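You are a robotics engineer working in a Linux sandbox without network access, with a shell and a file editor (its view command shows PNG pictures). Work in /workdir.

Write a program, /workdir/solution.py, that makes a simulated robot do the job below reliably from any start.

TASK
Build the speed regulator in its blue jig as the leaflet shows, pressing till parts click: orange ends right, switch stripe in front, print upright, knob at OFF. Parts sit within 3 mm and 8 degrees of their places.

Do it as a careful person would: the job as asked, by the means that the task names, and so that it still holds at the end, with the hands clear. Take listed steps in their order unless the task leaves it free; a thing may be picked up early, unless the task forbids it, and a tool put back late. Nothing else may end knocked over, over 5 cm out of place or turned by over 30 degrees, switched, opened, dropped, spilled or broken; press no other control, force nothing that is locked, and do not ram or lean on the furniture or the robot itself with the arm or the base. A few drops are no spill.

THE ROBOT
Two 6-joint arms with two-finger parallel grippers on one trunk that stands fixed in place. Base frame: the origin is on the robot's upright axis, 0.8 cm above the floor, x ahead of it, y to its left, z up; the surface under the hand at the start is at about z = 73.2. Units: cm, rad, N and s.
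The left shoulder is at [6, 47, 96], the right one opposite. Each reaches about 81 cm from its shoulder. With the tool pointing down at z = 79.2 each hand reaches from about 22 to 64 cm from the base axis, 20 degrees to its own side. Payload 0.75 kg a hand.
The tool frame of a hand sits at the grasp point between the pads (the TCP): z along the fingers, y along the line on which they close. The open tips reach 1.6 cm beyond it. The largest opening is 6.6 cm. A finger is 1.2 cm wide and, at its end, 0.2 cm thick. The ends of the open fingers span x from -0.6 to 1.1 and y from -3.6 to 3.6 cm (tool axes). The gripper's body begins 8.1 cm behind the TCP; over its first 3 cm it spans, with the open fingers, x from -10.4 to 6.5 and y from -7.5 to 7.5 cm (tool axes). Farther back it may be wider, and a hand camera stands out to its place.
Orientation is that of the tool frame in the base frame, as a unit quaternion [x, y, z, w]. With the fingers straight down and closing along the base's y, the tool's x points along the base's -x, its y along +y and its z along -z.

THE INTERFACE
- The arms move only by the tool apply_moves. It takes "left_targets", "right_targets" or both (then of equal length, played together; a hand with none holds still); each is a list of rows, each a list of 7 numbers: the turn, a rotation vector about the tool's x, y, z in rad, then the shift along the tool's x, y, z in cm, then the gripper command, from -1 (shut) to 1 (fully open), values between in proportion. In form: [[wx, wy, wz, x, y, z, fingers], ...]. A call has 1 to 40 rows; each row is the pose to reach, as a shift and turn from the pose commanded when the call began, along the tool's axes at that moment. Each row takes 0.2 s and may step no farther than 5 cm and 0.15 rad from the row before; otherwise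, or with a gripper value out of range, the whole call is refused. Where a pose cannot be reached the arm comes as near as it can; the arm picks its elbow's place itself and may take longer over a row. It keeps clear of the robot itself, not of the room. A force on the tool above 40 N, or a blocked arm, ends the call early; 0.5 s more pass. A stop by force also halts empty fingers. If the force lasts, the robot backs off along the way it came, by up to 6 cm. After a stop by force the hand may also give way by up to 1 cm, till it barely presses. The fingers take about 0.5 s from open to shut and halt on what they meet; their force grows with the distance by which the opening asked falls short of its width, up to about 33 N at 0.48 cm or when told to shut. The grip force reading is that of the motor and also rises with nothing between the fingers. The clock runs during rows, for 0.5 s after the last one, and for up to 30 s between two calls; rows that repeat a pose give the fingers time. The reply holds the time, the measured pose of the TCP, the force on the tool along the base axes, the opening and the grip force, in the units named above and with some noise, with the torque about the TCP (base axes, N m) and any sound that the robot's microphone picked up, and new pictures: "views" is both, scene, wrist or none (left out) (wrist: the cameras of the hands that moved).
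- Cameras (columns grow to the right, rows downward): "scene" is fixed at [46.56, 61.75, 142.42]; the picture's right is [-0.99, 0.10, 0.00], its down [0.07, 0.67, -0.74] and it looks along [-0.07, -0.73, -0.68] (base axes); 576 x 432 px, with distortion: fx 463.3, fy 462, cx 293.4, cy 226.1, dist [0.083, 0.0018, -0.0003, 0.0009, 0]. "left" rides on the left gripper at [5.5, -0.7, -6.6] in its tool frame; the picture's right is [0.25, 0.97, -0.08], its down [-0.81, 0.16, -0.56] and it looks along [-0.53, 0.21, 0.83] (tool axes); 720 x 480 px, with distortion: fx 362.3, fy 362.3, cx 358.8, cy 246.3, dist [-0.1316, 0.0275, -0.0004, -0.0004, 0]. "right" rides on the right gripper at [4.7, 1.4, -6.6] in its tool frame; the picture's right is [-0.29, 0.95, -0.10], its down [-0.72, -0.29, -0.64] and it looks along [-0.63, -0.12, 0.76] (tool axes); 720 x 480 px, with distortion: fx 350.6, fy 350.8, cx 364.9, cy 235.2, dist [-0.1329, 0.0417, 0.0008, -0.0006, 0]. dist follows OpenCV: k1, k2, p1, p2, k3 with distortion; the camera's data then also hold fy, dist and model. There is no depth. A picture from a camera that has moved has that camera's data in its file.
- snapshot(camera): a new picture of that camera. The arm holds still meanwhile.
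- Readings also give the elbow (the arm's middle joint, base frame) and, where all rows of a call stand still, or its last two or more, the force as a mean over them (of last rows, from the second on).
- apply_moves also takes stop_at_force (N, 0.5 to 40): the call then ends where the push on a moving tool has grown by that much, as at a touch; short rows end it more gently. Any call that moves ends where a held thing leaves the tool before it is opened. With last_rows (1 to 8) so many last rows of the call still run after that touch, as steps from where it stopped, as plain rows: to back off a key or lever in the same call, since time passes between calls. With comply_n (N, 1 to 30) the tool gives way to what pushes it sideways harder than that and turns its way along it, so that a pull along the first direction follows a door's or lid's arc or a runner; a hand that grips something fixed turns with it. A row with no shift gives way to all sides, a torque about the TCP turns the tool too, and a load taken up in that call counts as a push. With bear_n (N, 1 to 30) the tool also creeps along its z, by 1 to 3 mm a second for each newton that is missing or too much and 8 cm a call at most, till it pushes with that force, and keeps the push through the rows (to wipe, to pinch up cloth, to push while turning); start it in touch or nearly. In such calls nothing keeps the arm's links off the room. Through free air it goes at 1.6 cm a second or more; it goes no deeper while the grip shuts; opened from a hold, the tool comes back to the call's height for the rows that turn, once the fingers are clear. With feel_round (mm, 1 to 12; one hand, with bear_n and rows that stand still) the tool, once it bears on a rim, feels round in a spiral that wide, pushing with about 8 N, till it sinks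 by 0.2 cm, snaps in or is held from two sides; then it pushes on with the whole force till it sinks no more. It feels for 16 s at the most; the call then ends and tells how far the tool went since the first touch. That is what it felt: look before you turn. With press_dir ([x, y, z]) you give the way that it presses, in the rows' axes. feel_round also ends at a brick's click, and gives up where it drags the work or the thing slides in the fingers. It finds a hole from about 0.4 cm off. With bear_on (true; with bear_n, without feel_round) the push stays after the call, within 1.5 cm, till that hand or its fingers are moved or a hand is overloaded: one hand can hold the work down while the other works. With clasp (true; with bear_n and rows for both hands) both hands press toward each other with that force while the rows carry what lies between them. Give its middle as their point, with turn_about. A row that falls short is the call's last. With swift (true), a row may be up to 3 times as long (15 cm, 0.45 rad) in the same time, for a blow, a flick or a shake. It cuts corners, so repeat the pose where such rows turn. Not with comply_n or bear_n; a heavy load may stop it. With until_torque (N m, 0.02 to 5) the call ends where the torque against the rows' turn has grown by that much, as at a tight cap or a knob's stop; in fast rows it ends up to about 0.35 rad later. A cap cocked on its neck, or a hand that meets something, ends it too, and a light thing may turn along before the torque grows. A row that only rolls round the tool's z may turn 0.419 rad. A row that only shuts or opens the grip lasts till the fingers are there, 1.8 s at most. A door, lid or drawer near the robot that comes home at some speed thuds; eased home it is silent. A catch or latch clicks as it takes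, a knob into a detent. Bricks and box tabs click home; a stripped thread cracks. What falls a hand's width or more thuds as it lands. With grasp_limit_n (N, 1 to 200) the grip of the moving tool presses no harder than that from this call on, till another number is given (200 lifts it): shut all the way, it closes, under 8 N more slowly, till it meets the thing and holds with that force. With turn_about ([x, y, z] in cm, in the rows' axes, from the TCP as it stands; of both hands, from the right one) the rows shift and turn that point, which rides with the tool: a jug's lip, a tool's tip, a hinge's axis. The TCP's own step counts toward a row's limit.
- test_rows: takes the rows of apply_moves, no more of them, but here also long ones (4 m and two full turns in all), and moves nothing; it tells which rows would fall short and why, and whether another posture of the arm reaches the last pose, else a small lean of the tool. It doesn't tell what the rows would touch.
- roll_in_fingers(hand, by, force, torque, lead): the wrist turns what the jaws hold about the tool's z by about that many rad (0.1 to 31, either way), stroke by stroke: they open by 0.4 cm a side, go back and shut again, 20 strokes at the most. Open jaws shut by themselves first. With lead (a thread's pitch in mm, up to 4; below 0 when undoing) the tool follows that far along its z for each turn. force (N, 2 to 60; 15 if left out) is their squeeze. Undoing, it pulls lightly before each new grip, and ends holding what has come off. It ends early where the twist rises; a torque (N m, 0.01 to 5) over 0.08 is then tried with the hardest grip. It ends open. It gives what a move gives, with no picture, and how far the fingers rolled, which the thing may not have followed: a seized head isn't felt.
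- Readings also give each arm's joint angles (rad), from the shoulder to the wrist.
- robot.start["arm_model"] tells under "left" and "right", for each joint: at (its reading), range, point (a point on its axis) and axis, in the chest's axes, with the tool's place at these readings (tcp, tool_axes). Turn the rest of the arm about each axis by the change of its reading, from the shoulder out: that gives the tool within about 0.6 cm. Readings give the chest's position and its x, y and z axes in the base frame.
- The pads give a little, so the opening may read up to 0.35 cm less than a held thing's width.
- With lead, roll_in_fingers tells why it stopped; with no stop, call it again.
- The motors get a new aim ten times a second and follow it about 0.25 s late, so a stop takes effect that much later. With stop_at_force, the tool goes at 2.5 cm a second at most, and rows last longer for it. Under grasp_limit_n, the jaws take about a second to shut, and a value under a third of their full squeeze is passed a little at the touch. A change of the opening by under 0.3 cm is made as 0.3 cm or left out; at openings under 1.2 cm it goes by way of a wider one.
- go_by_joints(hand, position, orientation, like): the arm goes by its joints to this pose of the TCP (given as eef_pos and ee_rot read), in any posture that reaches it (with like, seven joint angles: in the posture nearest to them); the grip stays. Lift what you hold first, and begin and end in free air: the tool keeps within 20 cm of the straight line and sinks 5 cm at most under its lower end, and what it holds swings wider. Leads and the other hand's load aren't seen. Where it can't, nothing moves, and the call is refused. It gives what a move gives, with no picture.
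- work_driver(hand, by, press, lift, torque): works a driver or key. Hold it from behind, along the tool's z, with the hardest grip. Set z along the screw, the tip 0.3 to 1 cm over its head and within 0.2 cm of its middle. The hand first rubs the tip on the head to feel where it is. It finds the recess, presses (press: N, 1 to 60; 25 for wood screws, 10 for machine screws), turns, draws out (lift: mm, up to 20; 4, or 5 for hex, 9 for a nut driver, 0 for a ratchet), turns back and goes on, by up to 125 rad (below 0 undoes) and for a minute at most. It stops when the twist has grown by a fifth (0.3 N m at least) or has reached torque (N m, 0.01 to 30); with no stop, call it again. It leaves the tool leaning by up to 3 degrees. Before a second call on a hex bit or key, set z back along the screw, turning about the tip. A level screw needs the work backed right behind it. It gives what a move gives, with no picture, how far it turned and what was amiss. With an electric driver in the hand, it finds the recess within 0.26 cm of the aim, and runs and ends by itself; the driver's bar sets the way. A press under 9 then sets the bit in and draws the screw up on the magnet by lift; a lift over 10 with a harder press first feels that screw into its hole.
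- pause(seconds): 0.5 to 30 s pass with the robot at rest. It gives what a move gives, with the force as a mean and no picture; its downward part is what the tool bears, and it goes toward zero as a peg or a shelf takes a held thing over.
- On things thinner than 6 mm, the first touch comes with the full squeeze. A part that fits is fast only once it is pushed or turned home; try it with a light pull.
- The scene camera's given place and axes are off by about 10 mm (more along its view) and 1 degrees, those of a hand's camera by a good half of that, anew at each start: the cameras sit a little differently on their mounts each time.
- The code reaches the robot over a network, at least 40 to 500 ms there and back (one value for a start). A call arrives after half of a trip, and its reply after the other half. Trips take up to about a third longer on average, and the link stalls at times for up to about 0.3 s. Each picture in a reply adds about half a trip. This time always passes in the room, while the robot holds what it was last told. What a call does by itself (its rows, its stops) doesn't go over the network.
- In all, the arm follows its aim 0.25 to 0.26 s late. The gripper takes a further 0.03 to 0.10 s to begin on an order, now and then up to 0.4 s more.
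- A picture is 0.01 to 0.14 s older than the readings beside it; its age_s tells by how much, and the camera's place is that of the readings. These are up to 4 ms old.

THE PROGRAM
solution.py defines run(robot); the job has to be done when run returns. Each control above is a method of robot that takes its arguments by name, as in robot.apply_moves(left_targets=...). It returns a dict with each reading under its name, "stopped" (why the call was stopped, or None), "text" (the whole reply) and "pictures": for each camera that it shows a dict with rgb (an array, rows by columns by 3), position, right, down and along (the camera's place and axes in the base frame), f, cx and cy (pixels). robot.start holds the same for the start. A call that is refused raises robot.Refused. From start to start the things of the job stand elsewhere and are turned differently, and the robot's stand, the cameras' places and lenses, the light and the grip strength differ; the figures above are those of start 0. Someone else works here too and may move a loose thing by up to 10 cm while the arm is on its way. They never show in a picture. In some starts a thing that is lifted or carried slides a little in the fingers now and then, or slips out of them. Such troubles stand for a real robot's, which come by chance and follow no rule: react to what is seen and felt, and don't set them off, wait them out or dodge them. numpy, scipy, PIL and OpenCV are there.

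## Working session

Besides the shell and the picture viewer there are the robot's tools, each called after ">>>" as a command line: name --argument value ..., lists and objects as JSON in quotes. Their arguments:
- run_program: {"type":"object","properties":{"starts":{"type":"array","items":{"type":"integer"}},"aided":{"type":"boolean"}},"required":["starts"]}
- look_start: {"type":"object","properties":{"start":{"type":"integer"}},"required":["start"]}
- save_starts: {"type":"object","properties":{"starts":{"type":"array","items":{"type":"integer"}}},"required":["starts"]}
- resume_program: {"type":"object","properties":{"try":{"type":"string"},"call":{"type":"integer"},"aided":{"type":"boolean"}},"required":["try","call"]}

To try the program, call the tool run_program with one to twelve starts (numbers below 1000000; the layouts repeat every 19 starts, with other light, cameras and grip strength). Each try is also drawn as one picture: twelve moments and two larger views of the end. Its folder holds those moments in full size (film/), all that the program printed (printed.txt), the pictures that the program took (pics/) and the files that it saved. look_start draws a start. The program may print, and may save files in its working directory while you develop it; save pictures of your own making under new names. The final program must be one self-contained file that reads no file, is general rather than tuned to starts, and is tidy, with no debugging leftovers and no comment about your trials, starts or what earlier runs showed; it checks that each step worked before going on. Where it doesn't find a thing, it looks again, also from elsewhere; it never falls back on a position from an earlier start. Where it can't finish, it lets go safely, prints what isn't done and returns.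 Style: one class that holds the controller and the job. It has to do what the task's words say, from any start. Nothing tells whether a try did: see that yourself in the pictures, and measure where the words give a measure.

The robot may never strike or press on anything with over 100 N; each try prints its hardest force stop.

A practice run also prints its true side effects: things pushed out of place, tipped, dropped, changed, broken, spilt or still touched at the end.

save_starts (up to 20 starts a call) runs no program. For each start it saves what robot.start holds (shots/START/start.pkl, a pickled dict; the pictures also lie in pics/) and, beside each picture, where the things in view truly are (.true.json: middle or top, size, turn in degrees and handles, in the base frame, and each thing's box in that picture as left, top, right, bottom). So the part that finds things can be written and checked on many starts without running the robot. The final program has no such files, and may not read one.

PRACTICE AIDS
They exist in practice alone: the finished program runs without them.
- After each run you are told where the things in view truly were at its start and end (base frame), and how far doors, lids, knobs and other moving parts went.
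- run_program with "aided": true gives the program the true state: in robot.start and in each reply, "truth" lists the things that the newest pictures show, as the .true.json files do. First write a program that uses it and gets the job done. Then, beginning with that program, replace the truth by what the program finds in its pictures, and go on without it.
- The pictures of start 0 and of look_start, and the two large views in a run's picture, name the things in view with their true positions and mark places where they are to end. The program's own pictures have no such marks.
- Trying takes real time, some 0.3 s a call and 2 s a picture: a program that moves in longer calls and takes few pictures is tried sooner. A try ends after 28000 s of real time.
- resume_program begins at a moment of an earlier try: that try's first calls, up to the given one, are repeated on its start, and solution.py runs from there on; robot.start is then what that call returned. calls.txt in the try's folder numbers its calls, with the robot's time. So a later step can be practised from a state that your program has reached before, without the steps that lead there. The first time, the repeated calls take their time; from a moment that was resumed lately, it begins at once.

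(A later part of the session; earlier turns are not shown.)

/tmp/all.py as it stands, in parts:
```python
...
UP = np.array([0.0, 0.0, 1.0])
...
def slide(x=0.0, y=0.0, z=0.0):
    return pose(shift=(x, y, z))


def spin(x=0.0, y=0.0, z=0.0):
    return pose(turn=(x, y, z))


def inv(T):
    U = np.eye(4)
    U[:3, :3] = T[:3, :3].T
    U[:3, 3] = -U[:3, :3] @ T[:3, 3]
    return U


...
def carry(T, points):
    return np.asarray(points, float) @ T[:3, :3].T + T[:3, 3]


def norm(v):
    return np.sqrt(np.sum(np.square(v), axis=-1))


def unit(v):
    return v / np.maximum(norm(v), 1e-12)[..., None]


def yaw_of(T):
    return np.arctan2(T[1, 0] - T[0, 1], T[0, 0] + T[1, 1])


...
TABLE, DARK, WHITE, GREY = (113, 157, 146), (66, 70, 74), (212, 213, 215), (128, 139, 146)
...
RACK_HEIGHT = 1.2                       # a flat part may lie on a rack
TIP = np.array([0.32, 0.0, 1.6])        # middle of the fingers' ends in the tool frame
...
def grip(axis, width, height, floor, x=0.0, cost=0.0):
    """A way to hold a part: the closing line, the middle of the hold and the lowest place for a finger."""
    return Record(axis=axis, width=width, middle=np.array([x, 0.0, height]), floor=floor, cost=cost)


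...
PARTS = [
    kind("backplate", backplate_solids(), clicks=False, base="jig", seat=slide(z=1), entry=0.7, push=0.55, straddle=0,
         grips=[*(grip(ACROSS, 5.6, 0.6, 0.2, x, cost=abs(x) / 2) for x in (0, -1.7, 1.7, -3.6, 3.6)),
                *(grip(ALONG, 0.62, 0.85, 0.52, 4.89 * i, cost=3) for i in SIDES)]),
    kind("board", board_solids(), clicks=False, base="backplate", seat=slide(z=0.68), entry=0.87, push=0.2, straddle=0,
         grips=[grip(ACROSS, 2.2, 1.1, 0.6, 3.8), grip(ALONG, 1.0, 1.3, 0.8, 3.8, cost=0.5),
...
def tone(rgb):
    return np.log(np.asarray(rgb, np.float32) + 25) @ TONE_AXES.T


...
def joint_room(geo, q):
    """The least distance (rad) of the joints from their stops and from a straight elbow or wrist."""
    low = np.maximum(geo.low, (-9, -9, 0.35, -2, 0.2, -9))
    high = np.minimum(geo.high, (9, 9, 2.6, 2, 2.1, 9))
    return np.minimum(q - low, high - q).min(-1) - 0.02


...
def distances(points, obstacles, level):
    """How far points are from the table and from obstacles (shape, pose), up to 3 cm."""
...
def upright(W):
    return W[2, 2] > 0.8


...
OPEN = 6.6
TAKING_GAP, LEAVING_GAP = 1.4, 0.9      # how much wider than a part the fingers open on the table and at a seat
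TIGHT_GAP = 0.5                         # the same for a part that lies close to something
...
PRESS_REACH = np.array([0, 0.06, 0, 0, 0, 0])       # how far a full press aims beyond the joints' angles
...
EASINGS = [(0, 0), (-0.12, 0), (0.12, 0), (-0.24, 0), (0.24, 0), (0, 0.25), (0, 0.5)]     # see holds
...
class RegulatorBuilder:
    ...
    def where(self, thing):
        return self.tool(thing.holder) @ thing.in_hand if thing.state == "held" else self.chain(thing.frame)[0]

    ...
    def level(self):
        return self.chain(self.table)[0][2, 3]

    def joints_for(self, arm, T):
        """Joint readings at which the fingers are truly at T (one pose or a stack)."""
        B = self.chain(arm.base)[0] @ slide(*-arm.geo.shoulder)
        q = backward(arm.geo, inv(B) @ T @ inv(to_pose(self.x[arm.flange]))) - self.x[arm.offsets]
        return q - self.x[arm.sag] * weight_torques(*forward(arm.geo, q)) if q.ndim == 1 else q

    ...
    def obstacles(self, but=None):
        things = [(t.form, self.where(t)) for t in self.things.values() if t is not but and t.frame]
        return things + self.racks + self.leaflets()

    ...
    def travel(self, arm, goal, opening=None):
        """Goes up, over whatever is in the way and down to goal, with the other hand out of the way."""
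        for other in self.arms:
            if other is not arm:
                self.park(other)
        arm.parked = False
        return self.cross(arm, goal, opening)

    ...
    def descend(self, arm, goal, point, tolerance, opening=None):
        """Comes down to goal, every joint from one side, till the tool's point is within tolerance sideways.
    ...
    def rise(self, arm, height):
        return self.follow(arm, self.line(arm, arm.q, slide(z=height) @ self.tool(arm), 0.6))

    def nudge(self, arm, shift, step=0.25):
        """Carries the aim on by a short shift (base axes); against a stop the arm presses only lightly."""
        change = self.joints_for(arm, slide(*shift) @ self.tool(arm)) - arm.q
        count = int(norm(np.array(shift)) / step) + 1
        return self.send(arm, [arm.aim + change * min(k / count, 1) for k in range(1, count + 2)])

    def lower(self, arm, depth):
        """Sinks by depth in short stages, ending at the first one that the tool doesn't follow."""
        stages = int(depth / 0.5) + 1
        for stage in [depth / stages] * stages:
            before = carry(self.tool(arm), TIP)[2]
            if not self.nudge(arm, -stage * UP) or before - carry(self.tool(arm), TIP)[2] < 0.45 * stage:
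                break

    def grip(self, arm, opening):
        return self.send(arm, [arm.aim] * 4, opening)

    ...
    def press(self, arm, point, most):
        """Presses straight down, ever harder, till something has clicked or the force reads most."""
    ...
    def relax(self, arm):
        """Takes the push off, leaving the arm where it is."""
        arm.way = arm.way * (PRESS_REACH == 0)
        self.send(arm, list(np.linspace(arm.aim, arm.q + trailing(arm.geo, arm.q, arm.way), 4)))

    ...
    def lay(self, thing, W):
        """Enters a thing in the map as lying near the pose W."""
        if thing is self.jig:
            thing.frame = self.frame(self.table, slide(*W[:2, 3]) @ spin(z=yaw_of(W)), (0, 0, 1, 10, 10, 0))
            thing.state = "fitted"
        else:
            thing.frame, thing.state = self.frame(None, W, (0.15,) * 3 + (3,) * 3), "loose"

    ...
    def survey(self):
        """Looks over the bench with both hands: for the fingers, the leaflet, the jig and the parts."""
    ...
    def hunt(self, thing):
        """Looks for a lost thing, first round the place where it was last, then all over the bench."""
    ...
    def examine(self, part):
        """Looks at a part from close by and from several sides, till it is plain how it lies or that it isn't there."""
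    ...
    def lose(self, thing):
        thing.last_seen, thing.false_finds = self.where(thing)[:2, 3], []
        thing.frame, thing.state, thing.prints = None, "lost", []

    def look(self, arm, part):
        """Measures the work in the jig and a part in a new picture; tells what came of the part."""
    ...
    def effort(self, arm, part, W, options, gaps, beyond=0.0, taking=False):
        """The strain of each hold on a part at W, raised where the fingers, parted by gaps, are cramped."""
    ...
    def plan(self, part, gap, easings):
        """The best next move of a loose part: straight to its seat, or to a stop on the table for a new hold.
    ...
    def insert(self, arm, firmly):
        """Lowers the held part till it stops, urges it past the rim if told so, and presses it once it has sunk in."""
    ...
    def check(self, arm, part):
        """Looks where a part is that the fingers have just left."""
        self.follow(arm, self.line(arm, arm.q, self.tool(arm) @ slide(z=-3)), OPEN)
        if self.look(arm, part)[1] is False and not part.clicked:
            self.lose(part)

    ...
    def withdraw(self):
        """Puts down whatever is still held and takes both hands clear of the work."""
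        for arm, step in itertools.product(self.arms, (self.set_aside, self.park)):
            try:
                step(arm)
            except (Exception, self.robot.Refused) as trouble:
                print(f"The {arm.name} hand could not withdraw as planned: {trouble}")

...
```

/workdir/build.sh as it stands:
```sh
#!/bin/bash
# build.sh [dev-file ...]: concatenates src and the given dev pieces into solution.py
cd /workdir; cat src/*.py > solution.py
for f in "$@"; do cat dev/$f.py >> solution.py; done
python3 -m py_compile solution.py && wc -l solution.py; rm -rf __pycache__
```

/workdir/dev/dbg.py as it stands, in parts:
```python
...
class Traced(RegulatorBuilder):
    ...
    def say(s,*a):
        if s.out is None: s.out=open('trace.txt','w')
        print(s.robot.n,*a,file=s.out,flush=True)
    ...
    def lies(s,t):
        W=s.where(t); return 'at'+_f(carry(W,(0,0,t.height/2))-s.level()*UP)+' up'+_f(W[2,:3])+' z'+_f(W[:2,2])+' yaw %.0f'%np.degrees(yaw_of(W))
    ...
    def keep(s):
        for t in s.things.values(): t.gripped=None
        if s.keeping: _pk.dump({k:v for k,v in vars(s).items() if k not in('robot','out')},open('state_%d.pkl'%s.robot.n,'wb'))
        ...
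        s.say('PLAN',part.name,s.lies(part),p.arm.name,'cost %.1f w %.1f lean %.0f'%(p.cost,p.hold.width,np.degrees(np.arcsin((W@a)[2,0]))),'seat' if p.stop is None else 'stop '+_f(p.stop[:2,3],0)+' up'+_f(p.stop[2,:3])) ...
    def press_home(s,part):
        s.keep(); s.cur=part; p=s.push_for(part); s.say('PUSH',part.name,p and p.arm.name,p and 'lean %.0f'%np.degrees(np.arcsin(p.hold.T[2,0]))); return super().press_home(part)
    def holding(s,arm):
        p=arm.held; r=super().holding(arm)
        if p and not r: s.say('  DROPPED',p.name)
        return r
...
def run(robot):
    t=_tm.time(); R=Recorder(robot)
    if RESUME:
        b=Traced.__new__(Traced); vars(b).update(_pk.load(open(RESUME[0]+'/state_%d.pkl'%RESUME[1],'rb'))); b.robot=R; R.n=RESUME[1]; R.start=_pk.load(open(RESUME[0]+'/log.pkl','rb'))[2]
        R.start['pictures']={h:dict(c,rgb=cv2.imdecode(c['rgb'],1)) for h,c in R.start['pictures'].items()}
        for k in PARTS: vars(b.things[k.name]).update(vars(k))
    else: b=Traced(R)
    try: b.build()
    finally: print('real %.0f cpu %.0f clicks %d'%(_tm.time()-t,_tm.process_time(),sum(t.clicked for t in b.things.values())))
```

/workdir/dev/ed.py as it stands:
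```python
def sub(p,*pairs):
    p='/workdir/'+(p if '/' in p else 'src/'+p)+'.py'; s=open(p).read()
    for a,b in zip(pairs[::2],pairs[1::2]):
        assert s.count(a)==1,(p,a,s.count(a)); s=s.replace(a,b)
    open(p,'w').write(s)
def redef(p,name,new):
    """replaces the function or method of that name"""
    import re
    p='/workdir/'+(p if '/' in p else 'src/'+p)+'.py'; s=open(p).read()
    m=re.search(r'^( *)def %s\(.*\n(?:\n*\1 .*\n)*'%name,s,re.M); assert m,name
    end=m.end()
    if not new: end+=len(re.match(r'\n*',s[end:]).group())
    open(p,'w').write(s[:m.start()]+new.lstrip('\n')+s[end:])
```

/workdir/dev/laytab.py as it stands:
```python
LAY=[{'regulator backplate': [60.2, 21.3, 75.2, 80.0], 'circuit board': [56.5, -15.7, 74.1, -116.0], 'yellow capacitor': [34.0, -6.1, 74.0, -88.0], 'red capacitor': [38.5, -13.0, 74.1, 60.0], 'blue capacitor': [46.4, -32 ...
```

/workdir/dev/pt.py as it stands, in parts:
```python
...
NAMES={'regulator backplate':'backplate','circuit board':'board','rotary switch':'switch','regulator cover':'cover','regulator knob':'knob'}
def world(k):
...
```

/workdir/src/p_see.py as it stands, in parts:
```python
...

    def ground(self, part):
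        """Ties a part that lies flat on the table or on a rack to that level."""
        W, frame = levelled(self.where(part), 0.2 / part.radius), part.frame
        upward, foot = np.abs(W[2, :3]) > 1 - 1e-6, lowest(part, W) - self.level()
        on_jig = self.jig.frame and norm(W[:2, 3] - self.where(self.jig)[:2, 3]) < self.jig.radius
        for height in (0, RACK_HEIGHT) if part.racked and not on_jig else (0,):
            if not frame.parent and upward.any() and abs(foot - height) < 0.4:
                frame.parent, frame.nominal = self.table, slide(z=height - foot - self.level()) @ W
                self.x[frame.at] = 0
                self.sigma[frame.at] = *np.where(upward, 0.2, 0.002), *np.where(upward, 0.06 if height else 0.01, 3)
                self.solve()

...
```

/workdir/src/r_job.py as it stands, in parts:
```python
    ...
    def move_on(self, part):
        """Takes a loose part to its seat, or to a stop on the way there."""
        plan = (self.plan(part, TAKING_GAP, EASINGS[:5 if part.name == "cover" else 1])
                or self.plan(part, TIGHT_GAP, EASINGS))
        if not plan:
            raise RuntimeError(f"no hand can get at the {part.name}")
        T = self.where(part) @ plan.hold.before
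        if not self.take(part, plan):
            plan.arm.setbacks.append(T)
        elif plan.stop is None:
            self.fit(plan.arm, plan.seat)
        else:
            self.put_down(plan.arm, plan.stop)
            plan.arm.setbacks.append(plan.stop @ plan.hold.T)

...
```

```bash
cd /workdir/dev; export OMP_NUM_THREADS=1 OPENBLAS_NUM_THREADS=1; cat > t1.py <<'EOF'
from pt import *
for k in range(19):
    L=LAY[k]; J=slide(*L['jig'][:2])@spin(z=np.radians(L['jig'][3])); s='%2d jig(%.0f,%.0f,%d) rob(%.0f,%.0f)'%(k,*L['jig'][:2],L['jig'][3],*inv(J)[:2,3])
    for n,v in L.items():
        if n!='jig' and 'leaf' not in n: s+=' %s(%.0f,%.0f)%.0f'%(NAMES.get(n,n)[:2],*carry(inv(J),v[:3])[:2],np.hypot(v[0]-6,47-abs(v[1])))
    print(s)
EOF
python3 t1.py
```

```text
 0 jig(52,3,-94) rob(7,-52) ba(-19,7)60 bo(18,6)59 ye(10,-17)50 re(17,-12)47 bl(36,-3)43 sw(25,-13)41 co(-17,-12)43 kn(13,-3)56
 1 jig(51,13,-80) rob(4,-53) ba(-25,-6)37 bo(-21,6)49 ye(13,-8)61 re(27,4)64 bl(19,-10)55 sw(30,-0)59 co(17,1)65 kn(15,-16)53
 2 jig(52,16,-76) rob(3,-54) ba(-21,6)47 bo(19,3)70 ye(9,-17)53 re(4,-11)52 bl(28,-1)63 sw(31,-7)56 co(-16,-12)36 kn(37,4)66
 3 jig(52,10,-85) rob(6,-53) ba(-6,-18)42 bo(-18,8)55 ye(18,-17)49 re(20,-11)52 bl(9,-9)60 sw(23,-16)46 co(21,4)63 kn(31,13)68
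 4 jig(53,3,-91) rob(4,-53) ba(-16,-13)44 bo(-20,7)59 ye(12,-4)57 re(19,13)67 bl(15,-20)44 sw(30,-1)50 co(15,3)60 kn(15,-12)50
 5 jig(50,13,-79) rob(4,-51) ba(-21,8)49 bo(-25,-0)40 ye(4,-13)51 re(27,3)62 bl(15,-18)52 sw(30,-8)51 co(16,1)65 kn(6,-7)56
 6 jig(52,3,-93) rob(5,-52) ba(-22,-12)41 bo(-19,7)61 ye(14,-12)50 re(19,-8)48 bl(13,-16)48 sw(31,-8)42 co(18,3)58 kn(33,16)63
 7 jig(52,-9,-104) rob(4,-52) ba(-23,7)68 bo(-18,-8)56 ye(17,-10)40 re(28,4)44 bl(9,3)54 sw(30,-10)31 co(14,15)60 kn(15,-5)44
 8 jig(54,-5,-99) rob(4,-54) ba(-21,8)68 bo(-23,-10)50 ye(2,-17)53 re(26,3)49 bl(33,2)46 sw(19,-13)41 co(18,3)54 kn(9,-11)50
 9 jig(49,5,-82) rob(-2,-49) ba(-9,-11)47 bo(-20,7)52 ye(-1,-10)54 re(15,-16)45 bl(20,-16)43 sw(20,-10)47 co(18,9)65 kn(24,-2)52
10 jig(51,7,-87) rob(4,-52) ba(-12,-10)44 bo(-20,7)55 ye(11,-5)59 re(26,-6)49 bl(20,-7)52 sw(35,-9)42 co(21,5)61 kn(26,16)70
11 jig(53,3,-91) rob(4,-53) ba(-8,-10)52 bo(-20,7)59 ye(2,-18)54 re(33,5)54 bl(24,-5)49 sw(26,-10)44 co(16,8)65 kn(22,-1)54
12 jig(53,-5,-100) rob(4,-53) ba(-22,6)64 bo(12,14)65 ye(19,-4)46 re(15,-11)44 bl(13,2)54 sw(27,-2)43 co(-21,-7)53 kn(31,11)52
13 jig(52,1,-96) rob(7,-51) ba(-22,6)59 bo(22,6)55 ye(3,-16)56 re(27,-12)39 bl(10,-12)52 sw(27,-1)47 co(-20,-10)45 kn(32,-6)40
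14 jig(55,-5,-101) rob(6,-55) ba(-18,8)70 bo(-22,-4)58 ye(9,-16)48 re(29,9)54 bl(10,-8)52 sw(18,-0)52 co(18,8)58 kn(21,-17)38
15 jig(52,-5,-101) rob(5,-53) ba(24,7)52 bo(-20,7)66 ye(4,-21)49 re(16,-11)43 bl(26,0)45 sw(29,-9)35 co(-8,-13)54 kn(22,-10)39
16 jig(52,-7,-104) rob(6,-52) ba(20,3)48 bo(-21,6)67 ye(3,-8)54 re(29,-1)40 bl(21,10)54 sw(33,-11)30 co(-14,-8)56 kn(7,-13)48
17 jig(54,8,-85) rob(4,-54) ba(-21,6)55 bo(15,9)72 ye(15,-11)55 re(23,4)63 bl(33,2)58 sw(28,-15)44 co(-18,-14)39 kn(5,-18)55
18 jig(53,6,-90) rob(6,-53) ba(-21,6)56 bo(20,11)66 ye(8,-16)55 re(16,-8)54 bl(29,-1)52 sw(32,-7)45 co(-9,-12)47 kn(32,6)57
```

```bash
cd /workdir/dev; export OMP_NUM_THREADS=1 OPENBLAS_NUM_THREADS=1; cat > pt5.py <<'EOF'
"""planner chains on mixed layouts"""
from pt import *
import pt
rng=np.random.default_rng(int(sys.argv[1])); ORIG=dict(enumerate(LAY)) if isinstance(LAY,list) else dict(LAY); done=0; t0=time.time()
J=lambda L:slide(*L['jig'][:3])@spin(z=np.radians(L['jig'][3]))
while time.time()-t0<float(sys.argv[2]):
    i,j=rng.integers(19,size=2); M=slide(*rng.normal(size=2)*.7)@J(ORIG[i])@inv(J(ORIG[j])); L={}
    for n,v in ORIG[j].items():
        loose=n!='jig' and 'leaf' not in n
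        L[n]=[*(carry(M,v[:3])+loose*rng.uniform(-1,1,3)*(1,1,0)),v[3]+np.degrees(yaw_of(M))+loose*rng.uniform(-25,25)+180*(loose and rng.random()<.3)]
    R={NAMES.get(n,n):np.hypot(v[0]-6,47-abs(v[1])) for n,v in L.items() if 'leaf' not in n}
    if max(R.values())>73: continue
    LAY[0]=L; b=world(0); done+=1
    for a in b.arms: b.x[a.offsets]=rng.normal(size=6)*(.015,.015,.015,.04,.04,.04)
    for kd in PARTS:
        part=b.things[kd.name]; W=b.where(part); s=''
        for a in b.arms: a.setbacks=[]
        for _ in range(6):
            p=b.plan(part,TAKING_GAP,EASINGS[:5 if part.name=="cover" else 1]) or b.plan(part,TIGHT_GAP,EASINGS)
            if not p: s+='FAIL'; break
            s+='%s%d '%(p.arm.name[0].upper(),round(np.degrees(np.arcsin(p.hold.T[2,0]))))
            if p.stop is None:
                r=joint_room(p.arm.geo,b.joints_for(p.arm,b.where(b.things[part.base])@p.seat@p.hold.T)+PRESS_REACH)
                s+='!%.3f'%r if r<-.01 else ''; break
            b.lay(part,p.stop); p.arm.setbacks.append(p.stop@p.hold.T)
        else: s+='LOOP'
        if 'FAIL' in s or 'LOOP' in s or '!' in s or s.count(' ')>2: print(i,j,'jig(%.1f,%.1f,%.0f)'%(*L['jig'][:2],L['jig'][3]),kd.name,'(%.0f,%.0f,%.0f) R%.0f'%(*W[:2,3],np.degrees(yaw_of(W)),R[kd.name]),s,flush=True)
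        b.lay(part,b.where(b.things[part.base])@part.seat)
print('layouts',done)
EOF
python3 pt5.py 1 540 > /tmp/a.txt & python3 pt5.py 2 540; wait; cat /tmp/a.txt
```

```text
4 9 jig(53.4,2.7,-91) board (61,22,72) R61 L-4 R4 R4 R4 R36 
4 9 jig(53.4,2.7,-91) blue capacitor (37,-16,59) R44 R4 L40 !-0.016
5 9 jig(49.9,13.8,-79) cover (62,-2,-86) R72 FAIL
1 14 jig(51.6,13.2,-80) cover (64,-3,-73) R73 FAIL
6 15 jig(53.8,3.3,-93) blue capacitor (53,-23,-101) R52 R4 L4 L4 L4 L36 
5 4 jig(48.5,12.0,-79) red capacitor (65,-5,77) R72 FAIL
10 7 jig(51.3,6.4,-87) cover (66,-7,-79) R73 FAIL
layouts 87
5 8 jig(49.3,13.4,-79) red capacitor (58,-11,112) R63 FAIL
3 9 jig(52.6,10.1,-85) cover (63,-6,-67) R70 FAIL
6 17 jig(53.8,1.6,-93) backplate (61,22,-130) R60 L8 L4 L32 
9 16 jig(47.5,5.7,-82) backplate (52,-13,126) R58 R4 R4 R4 R40 !-0.011
layouts 87
```

```bash
cd /workdir; cp -r src /tmp/src_030; cat > /tmp/e.py <<'EOF'
import sys; sys.path.insert(0,'/workdir/dev')
from ed import *
redef('q_plan','push_for','''
    def push_for(self, part, W, beyond=0.0):
        """The best arm and pose to press with the fingertips on a part at W, if there is any."""
        options, found = [], []
        for heading, lean in itertools.product(np.arange(24) * np.pi / 12, np.radians(np.arange(-55, 56, 5))):
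            T = spin(z=heading) @ spin(y=np.pi + lean)
            point = TIP - (np.clip(5 * T[2, 0], -0.45, 0.45), 0, 0)
            options.append(Record(T=slide(z=part.push) @ T @ slide(*-point), point=point, width=part.straddle, cost=0))
        for arm in self.arms:
            cost = self.effort(arm, part, slide(z=0.15) @ W, options, [0], beyond)
            if cost.min() < np.inf:
                found.append(Record(cost=cost.min(), arm=arm, hold=options[cost.argmin()]))
        return min(found, key=lambda push: push.cost, default=None)

    def way_in(self, arm, part):
        """A short way along the table that brings a part nearer to an arm and clear of other things."""
        ways = np.array([(6 * np.cos(a), 6 * np.sin(a), 0) for a in np.arange(0, 6.2, 0.3)])
        W = self.where(part)
        swept = carry(W, part.form.corners) + ways[:, None, None] * np.linspace(0.2, 1, 5)[:, None, None]
        room = distances(swept, self.obstacles(part), -np.inf).min(-1)
        gain = ways @ unit(arm.geo.shoulder - W[:3, 3]) + 4 * room[:, -1] + 30 * np.minimum(room.min(1), 0.3)
        return ways[gain.argmax()]
''')
redef('r_job','press_home','''
    def touch(self, part, push, place):
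        """Sets the fingertips on a part whose pose place() tells; False if something is in the way."""
        arm = push.arm

        def above(rise):
            return slide(z=rise) @ place() @ push.hold.T

        self.travel(arm, above(part.height - part.push + 2), OPEN)
        self.look(arm, part)
        self.grip(arm, part.straddle)
        if not self.descend(arm, above(0.7), push.hold.point, 0.08):
            return False
        self.lower(arm, 0.8)
        return True

    def press_home(self, part):
        """Presses a part that sits in its place with the fingertips till it clicks."""
        def seat():
            return self.where(self.things[part.base]) @ part.seat

        push = self.push_for(part, seat(), 1.8 * PRESS_REACH)
        if not push:
            return
        if self.touch(part, push, seat):
            self.press(push.arm, push.hold.point, 38)
            self.relax(push.arm)
        self.rise(push.arm, part.height - part.push + 1)
        self.check(push.arm, part)

    def draw_in(self, part):
        """Slides a part that no hand can take along the table under the fingertips."""
        def top():
            W = self.where(part)
            middle = carry(W, part.size * UP / 2)
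            return W if upright(W) else slide(*middle[:2], carry(W, part.form.corners)[:, 2].max() - part.push)

        push = self.push_for(part, top())
        if not push or self.on_jig(part):
            raise RuntimeError(f"no hand can get at the {part.name}")
        if self.touch(part, push, top):
            self.press(push.arm, push.hold.point, 4)
            self.nudge(push.arm, self.way_in(push.arm, part))
        self.rise(push.arm, part.height - part.push + 1)
        self.lose(part)
''')
sub('r_job','''        if not plan:
            raise RuntimeError(f"no hand can get at the {part.name}")
        T =''','''        if not plan:
            self.draw_in(part)
            return
        T =''')
sub('p_see','''        on_jig = self.jig.frame and norm(W[:2, 3] - self.where(self.jig)[:2, 3]) < self.jig.radius
        for height in (0, RACK_HEIGHT) if part.racked and not on_jig else (0,):''','''        for height in (0, RACK_HEIGHT) if part.racked and not self.on_jig(part) else (0,):''',
'''    def ground(self, part):''','''    def on_jig(self, part):
        return self.jig.frame and norm((self.where(part) - self.where(self.jig))[:2, 3]) < self.jig.radius

    def ground(self, part):''')
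sub('dev/dbg','p=s.push_for(part);','p=s.push_for(part,s.where(s.things[part.base])@part.seat,1.8*PRESS_REACH);',
'''    def holding(s,arm):''','''    def draw_in(s,part):
        s.keep(); s.cur=part; s.say('DRAW',part.name,s.lies(part)); return super().draw_in(part)
    def holding(s,arm):''','''        for k in PARTS: vars(b.things[k.name]).update(vars(k))''','''        for k in PARTS: vars(b.things[k.name]).update(vars(k))
        vars(b).setdefault("table_tones",[tone(TABLE)])''')
open('/workdir/dev/x_draw.py','w').write('''
def _build(s):
    s.survey()
    far=sorted(s.parts,key=lambda p:-min(norm((s.where(p)[:3,3]-a.geo.shoulder)[:2]) for a in s.arms) if p.frame else 0)
    for p in [p for p in far[:4] if p.frame and s.where(p)[2,3]<s.level()+.5]:
        s.work=p
        for _ in range(1):
            s.draw_in(p); s.hunt(p); s.examine(p)
    s.withdraw()
Traced.build=_build
''')
EOF
python3 /tmp/e.py; ./build.sh rec dbg x_draw
```

```text
2079 solution.py
```

>>> run_program --starts '[3,4,10,207]' --aided true

```text
start 3: the program ran to its end; ended at 200 s after 76 calls; force stops 0; side effects: none; picture: runs/031_start3/film.png
truly, at the start (base frame, cm): regulator backplate middle [33.9, 15.1, 74.8], turned -67.0 degrees; circuit board middle [58.1, 29.3, 75.9], turned -99.0 degrees; yellow capacitor middle [36.9, -9.1, 74.8], turned 116.0 degrees; red capacitor middle [42.6, -10.1, 74.9], turned 90.0 degrees; blue capacitor middle [43.5, 0.4, 75.0], turned -61.0 degrees; rotary switch middle [37.9, -14.0, 76.0], turned -57.0 degrees; regulator cover middle [57.5, -10.5, 75.2], turned -87.0 degrees; regulator knob middle [67.9, -18.8, 74.9], turned -72.0 degrees
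truly, at the end (base frame, cm): regulator backplate middle [33.9, 15.1, 74.8], turned -67.0 degrees; circuit board middle [58.1, 29.3, 75.9], turned -99.0 degrees; yellow capacitor middle [36.9, -9.1, 74.8], turned 116.0 degrees; red capacitor middle [42.6, -10.1, 74.9], turned 90.0 degrees; blue capacitor middle [43.3, -1.8, 74.6], turned -73.0 degrees; rotary switch middle [37.9, -14.0, 76.0], turned -57.0 degrees; regulator cover middle [53.4, -14.0, 75.2], turned -85.0 degrees; regulator knob middle [62.8, -21.0, 74.9], turned -69.0 degrees
real 164 cpu 31 clicks 0

start 4: the program ran to its end; ended at 201 s after 78 calls; force stops 0; side effects: none; picture: runs/031_start4/film.png
truly, at the start (base frame, cm): regulator backplate middle [39.7, 19.0, 74.0], turned -60.0 degrees; circuit board middle [60.2, 22.8, 75.3], turned -91.0 degrees; yellow capacitor middle [48.3, -8.5, 73.9], turned -125.0 degrees; red capacitor middle [65.8, -16.6, 74.0], turned 84.0 degrees; blue capacitor middle [32.6, -11.8, 74.1], turned -120.0 degrees; rotary switch middle [51.6, -26.7, 75.2], turned -100.0 degrees; regulator cover middle [55.4, -12.5, 74.4], turned -96.0 degrees; regulator knob middle [40.6, -11.4, 74.0], turned -65.0 degrees
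truly, at the end (base frame, cm): regulator backplate middle [39.7, 19.0, 74.0], turned -60.0 degrees; circuit board middle [60.2, 22.8, 75.3], turned -91.0 degrees; yellow capacitor middle [48.1, -8.8, 73.5], turned -123.0 degrees; red capacitor middle [65.7, -17.1, 73.6], turned 81.0 degrees; blue capacitor middle [32.6, -11.8, 74.1], turned -120.0 degrees; rotary switch middle [51.6, -26.7, 75.2], turned -100.0 degrees; regulator cover middle [52.8, -16.9, 74.4], turned -97.0 degrees; regulator knob middle [40.6, -11.4, 74.0], turned -65.0 degrees
real 166 cpu 32 clicks 0

start 10: the program ran to its end; ended at 186 s after 72 calls; force stops 0; side effects: none; picture: runs/031_start10/film.png
truly, at the start (base frame, cm): regulator backplate middle [40.5, 19.0, 74.7], turned -53.0 degrees; circuit board middle [57.2, 27.5, 76.0], turned -87.0 degrees; yellow capacitor middle [46.6, -4.5, 74.7], turned -60.0 degrees; red capacitor middle [46.6, -18.9, 74.8], turned 89.0 degrees; blue capacitor middle [45.8, -12.9, 74.9], turned 116.0 degrees; rotary switch middle [43.9, -28.0, 75.9], turned -73.0 degrees; regulator cover middle [57.3, -13.5, 75.1], turned -67.0 degrees; regulator knob middle [69.1, -17.6, 74.8], turned -57.0 degrees
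truly, at the end (base frame, cm): regulator backplate middle [40.5, 19.0, 74.7], turned -53.0 degrees; circuit board middle [57.2, 27.5, 76.0], turned -87.0 degrees; yellow capacitor middle [42.7, -8.7, 74.7], turned -60.0 degrees; red capacitor middle [46.6, -18.9, 74.8], turned 89.0 degrees; blue capacitor middle [45.8, -12.9, 74.9], turned 116.0 degrees; rotary switch middle [43.9, -28.0, 75.9], turned -73.0 degrees; regulator cover middle [54.5, -18.1, 75.1], turned -66.0 degrees; regulator knob middle [65.1, -21.0, 74.8], turned -55.0 degrees
real 158 cpu 30 clicks 0

start 207: the program ran to its end; ended at 221 s after 72 calls; force stops 0; side effects: none; picture: runs/031_start207/film.png
truly, at the start (base frame, cm): regulator backplate middle [57.8, 29.4, 75.5], turned 82.0 degrees; circuit board middle [64.4, -5.6, 74.4], turned 68.0 degrees; yellow capacitor middle [44.2, -7.3, 74.2], turned -123.0 degrees; red capacitor middle [60.3, -14.2, 74.3], turned 75.0 degrees; blue capacitor middle [59.2, -24.6, 74.4], turned 97.0 degrees; rotary switch middle [41.2, -21.2, 75.5], turned -65.0 degrees; regulator cover middle [38.1, 25.2, 74.7], turned -72.0 degrees; regulator knob middle [36.6, 1.5, 74.3], turned -77.0 degrees
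truly, at the end (base frame, cm): regulator backplate middle [57.8, 29.4, 75.5], turned 82.0 degrees; circuit board middle [59.2, -6.6, 74.4], turned 69.0 degrees; yellow capacitor middle [44.2, -7.3, 74.2], turned -123.0 degrees; red capacitor middle [60.0, -14.0, 73.9], turned 65.0 degrees; blue capacitor middle [54.2, -26.9, 74.4], turned 97.0 degrees; rotary switch middle [41.2, -21.2, 75.5], turned -65.0 degrees; regulator cover middle [38.1, 25.2, 74.7], turned -72.0 degrees; regulator knob middle [36.6, 1.5, 74.3], turned -77.0 degrees
real 174 cpu 30 clicks 0
```

```bash
cd /workdir; for d in runs/031*; do echo == $d; grep -v 'track\|find\|marks\|survey' $d/trace.txt | awk '/nudge/{n=$0; if(p) print; p=0; next} /press/{p=1} /grip|descend/{next} {print}' | cut -c1-150; done
```

```text
== runs/031_start10
22 DRAW knob at[68.80 -17.77 .86] up[.00 .00 1.00] z[-.00 .00] yaw -58
30   press False  tipz 2.06 [-8 -3 3]
31     nudge tipz 2.03 [-4.08 -3.55 -.03] F [7 4 6] w 1.32
36  EXAMINED at[64.89 -21.17 .86] up[-.00 .00 1.00] z[-.00 -.00] yaw -55 TRUE[65.1 -21.0 .7] yaw -55.0 tilt 0
36 DRAW cover at[57.03 -13.66 1.20] up[.00 .00 1.00] z[-.00 .00] yaw -67
48   press False 9/-.08 tipz 2.44 [-6 -2 6]
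49     nudge tipz 2.45 [-2.90 -4.60 .01] F [9 7 10] w 2.02
54  EXAMINED at[54.19 -18.24 1.20] up[.00 .00 1.00] z[-.00 -.00] yaw -66 TRUE[54.5 -18.1 1.2] yaw -66.0 tilt 0
54 DRAW yellow capacitor at[46.36 -4.63 .76] up[.00 -.00 1.00] z[-.00 -.00] yaw 120
65   press False 5/-.04 tipz 1.47 [1 0 5]
66     nudge tipz 1.44 [-3.81 -4.08 -.03] F [7 8 10] w 0.0
71  EXAMINED at[42.47 -8.76 .76] up[.00 -.00 1.00] z[.00 -.00] yaw 119 TRUE[42.7 -8.7 .8] yaw -60.0 tilt 0
== runs/031_start207
22 DRAW board at[64.54 -6.56 .95] up[-.00 -.00 1.00] z[.00 .00] yaw 66
28   press False  tipz 0.55 [-6 -4 4]
29     nudge tipz 0.56 [-5.36 -.88 .01] F [6 4 5] w 0.0
34  EXAMINED at[59.36 -7.41 .95] up[-.00 .00 1.00] z[.00 -.00] yaw 68 TRUE[59.2 -6.6 .9] yaw 69.0 tilt 0
34 DRAW red capacitor at[60.40 -15.04 .86] up[.00 -.00 1.00] z[-.00 .00] yaw 74
45   press False  tip[-4.22 -4.25 1.61] [-5 -4 4]
46     nudge tipz 0.14 [-5.49 -2.85 -1.67] F [7 5 1] w 0.0
58  EXAMINED at[60.09 -14.91 .45] up[-1.00 -.00 -.00] z[-.45 -.89] yaw -117 TRUE[60.0 -14.0 .4] yaw 65.0 tilt 90
58 DRAW blue capacitor at[59.07 -25.51 .96] up[.00 .00 1.00] z[.00 -.00] yaw 95
65   press False  tipz 1.87 [-5 -3 5]
66     nudge tipz 1.87 [-4.92 -2.15 -.01] F [9 4 9] w 0.0
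71  EXAMINED at[54.03 -27.71 .96] up[.00 -.00 1.00] z[-.00 -.00] yaw 97 TRUE[54.2 -26.9 1.0] yaw 97.0 tilt 0
== runs/031_start3
22 DRAW knob at[67.24 -18.94 .86] up[-.00 .00 1.00] z[-.00 -.00] yaw -75
30   press False 5/-.43 tipz 1.79 [-3 -2 3]
31     nudge tipz 1.77 [-5.17 -2.26 -.02] F [8 4 6] w 1.31
36  EXAMINED at[62.32 -21.06 .86] up[-.00 .00 1.00] z[-.00 -.00] yaw -69 TRUE[62.8 -21.0 .9] yaw -69.0 tilt 0
36 DRAW cover at[57.02 -10.64 1.20] up[.00 .00 1.00] z[-.00 .00] yaw -87
48   press False 10/-.05 tipz 2.40 [-6 -5 6]
49     nudge tipz 2.38 [-4.27 -3.54 -.02] F [7 7 8] w 2.0
54  EXAMINED at[52.86 -14.08 1.20] up[-.00 .00 1.00] z[-.00 -.00] yaw -86 TRUE[53.4 -14.0 1.1] yaw -85.0 tilt 0
54 DRAW blue capacitor at[43.01 .34 .96] up[-.00 -.00 1.00] z[-.00 .00] yaw 119
65   press False 14/-.04 tipz 1.92 [4 1 13]
66     nudge tipz 0.01 [-3.57 -5.51 -1.90] F [6 6 1] w 0.0
75  EXAMINED at[42.75 -1.91 .55] up[-1.00 .00 -.00] z[.29 -.96] yaw -73 TRUE[43.3 -1.8 .6] yaw -73.0 tilt 90
== runs/031_start4
22 DRAW red capacitor at[66.27 -16.83 .86] up[.00 -.00 1.00] z[-.00 -.00] yaw 85
29   press False 9/-.01 tipz 1.85 [-6 -3 7]
30     nudge tipz 0.15 [-4.94 -3.94 -1.70] F [9 5 1] w 0.0
41  EXAMINED at[66.16 -17.33 .45] up[-1.00 .00 -.00] z[-.17 -.99] yaw -100 TRUE[65.7 -17.1 .2] yaw 81.0 tilt 90
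41 DRAW cover at[55.92 -12.69 1.20] up[-.00 .00 1.00] z[-.00 -.00] yaw -96
50   press False  tipz 2.38 [-4 -3 2]
51     nudge tipz 2.38 [-2.65 -4.36 -.00] F [8 6 8] w 2.0
56  EXAMINED at[53.33 -17.00 1.20] up[-.00 .00 1.00] z[-.00 -.00] yaw -97 TRUE[52.8 -16.9 1.1] yaw -97.0 tilt 0
56 DRAW yellow capacitor at[48.88 -8.60 .76] up[-.00 -.00 1.00] z[-.00 .00] yaw 54
69   press False 5/-.21 tipz 1.44 [1 -0 4]
70     nudge tipz -0.05 [-3.52 -5.10 -1.48] F [6 7 2] w 0.0
77  EXAMINED at[48.62 -8.97 .35] up[-1.00 -.00 .00] z[-.55 -.83] yaw -123 TRUE[48.1 -8.8 .2] yaw -123.0 tilt 90
```

```bash
cd /workdir; cat > /tmp/e.py <<'EOF'
import sys; sys.path.insert(0,'/workdir/dev')
from ed import *
redef('q_plan','way_in','''
    def way_in(self, arm, part):
        """A short way along the table that brings a part nearer to an arm, clear of other things and untipped."""
        ways, W = np.array([(np.cos(a), np.sin(a), 0) for a in np.arange(0, 6.2, 0.3)]), self.where(part)
        swept = carry(W, part.form.corners) + ways[:, None, None] * np.arange(1, 7)[:, None, None]
        room = distances(swept, self.obstacles(part), -np.inf).min(-1)
        tipping = (np.abs(ways @ W[:3, :3]) / part.size).max(1) * (np.abs(W[2, :3]) @ part.size)
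        gain = ways @ unit(arm.geo.shoulder - W[:3, 3]) + 0.6 * room[:, -1] + 5 * np.minimum(room.min(1), 0.3)
        return 6 * ways[np.argmax(gain - 3 * np.maximum(tipping, 1))]
''')
sub('r_job','''False if something is in the way."""
        arm = push.arm''','''False if it is gone or something is in the way."""
        arm = push.arm''','''        self.travel(arm, above(part.height - part.push + 2), OPEN)
        self.look(arm, part)
''','''        if not self.travel(arm, above(part.height - part.push + 2), OPEN) or self.look(arm, part)[1] is False:
            return False
''')
EOF
python3 /tmp/e.py; ./build.sh rec dbg x_draw
```

```text
2079 solution.py
```

>>> run_program --starts '[4,207]' --aided true

```text
start 4: the program ran to its end; ended at 187 s after 76 calls; force stops 0; side effects: none; picture: runs/032_start4/film.png
truly, at the start (base frame, cm): regulator backplate middle [39.7, 19.0, 74.0], turned -60.0 degrees; circuit board middle [60.2, 22.8, 75.3], turned -91.0 degrees; yellow capacitor middle [48.3, -8.5, 73.9], turned -125.0 degrees; red capacitor middle [65.8, -16.6, 74.0], turned 84.0 degrees; blue capacitor middle [32.6, -11.8, 74.1], turned -120.0 degrees; rotary switch middle [51.6, -26.7, 75.2], turned -100.0 degrees; regulator cover middle [55.4, -12.5, 74.4], turned -96.0 degrees; regulator knob middle [40.6, -11.4, 74.0], turned -65.0 degrees
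truly, at the end (base frame, cm): regulator backplate middle [39.7, 19.0, 74.0], turned -60.0 degrees; circuit board middle [60.2, 22.8, 75.3], turned -91.0 degrees; yellow capacitor middle [44.2, -6.7, 73.9], turned -126.0 degrees; red capacitor middle [65.6, -16.7, 73.6], turned 75.0 degrees; blue capacitor middle [32.6, -11.8, 74.1], turned -120.0 degrees; rotary switch middle [51.6, -26.7, 75.2], turned -100.0 degrees; regulator cover middle [52.4, -16.7, 74.4], turned -98.0 degrees; regulator knob middle [40.6, -11.4, 74.0], turned -65.0 degrees
real 145 cpu 32 clicks 0

start 207: the program ran to its end; ended at 232 s after 76 calls; force stops 0; side effects: none; picture: runs/032_start207/film.png
truly, at the start (base frame, cm): regulator backplate middle [57.8, 29.4, 75.5], turned 82.0 degrees; circuit board middle [64.4, -5.6, 74.4], turned 68.0 degrees; yellow capacitor middle [44.2, -7.3, 74.2], turned -123.0 degrees; red capacitor middle [60.3, -14.2, 74.3], turned 75.0 degrees; blue capacitor middle [59.2, -24.6, 74.4], turned 97.0 degrees; rotary switch middle [41.2, -21.2, 75.5], turned -65.0 degrees; regulator cover middle [38.1, 25.2, 74.7], turned -72.0 degrees; regulator knob middle [36.6, 1.5, 74.3], turned -77.0 degrees
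truly, at the end (base frame, cm): regulator backplate middle [57.8, 29.4, 75.5], turned 82.0 degrees; circuit board middle [59.1, -6.5, 74.4], turned 68.0 degrees; yellow capacitor middle [44.2, -7.3, 74.2], turned -123.0 degrees; red capacitor middle [58.6, -13.9, 74.5], turned 148.0 degrees; blue capacitor middle [54.2, -26.9, 74.4], turned 97.0 degrees; rotary switch middle [41.2, -21.2, 75.5], turned -65.0 degrees; regulator cover middle [38.1, 25.2, 74.7], turned -72.0 degrees; regulator knob middle [36.6, 1.5, 74.3], turned -77.0 degrees
real 166 cpu 30 clicks 0
```

```bash
cd /workdir; rm -rf runs/031* runs/032*; ./build.sh rec dbg
```

```text
2069 solution.py
```

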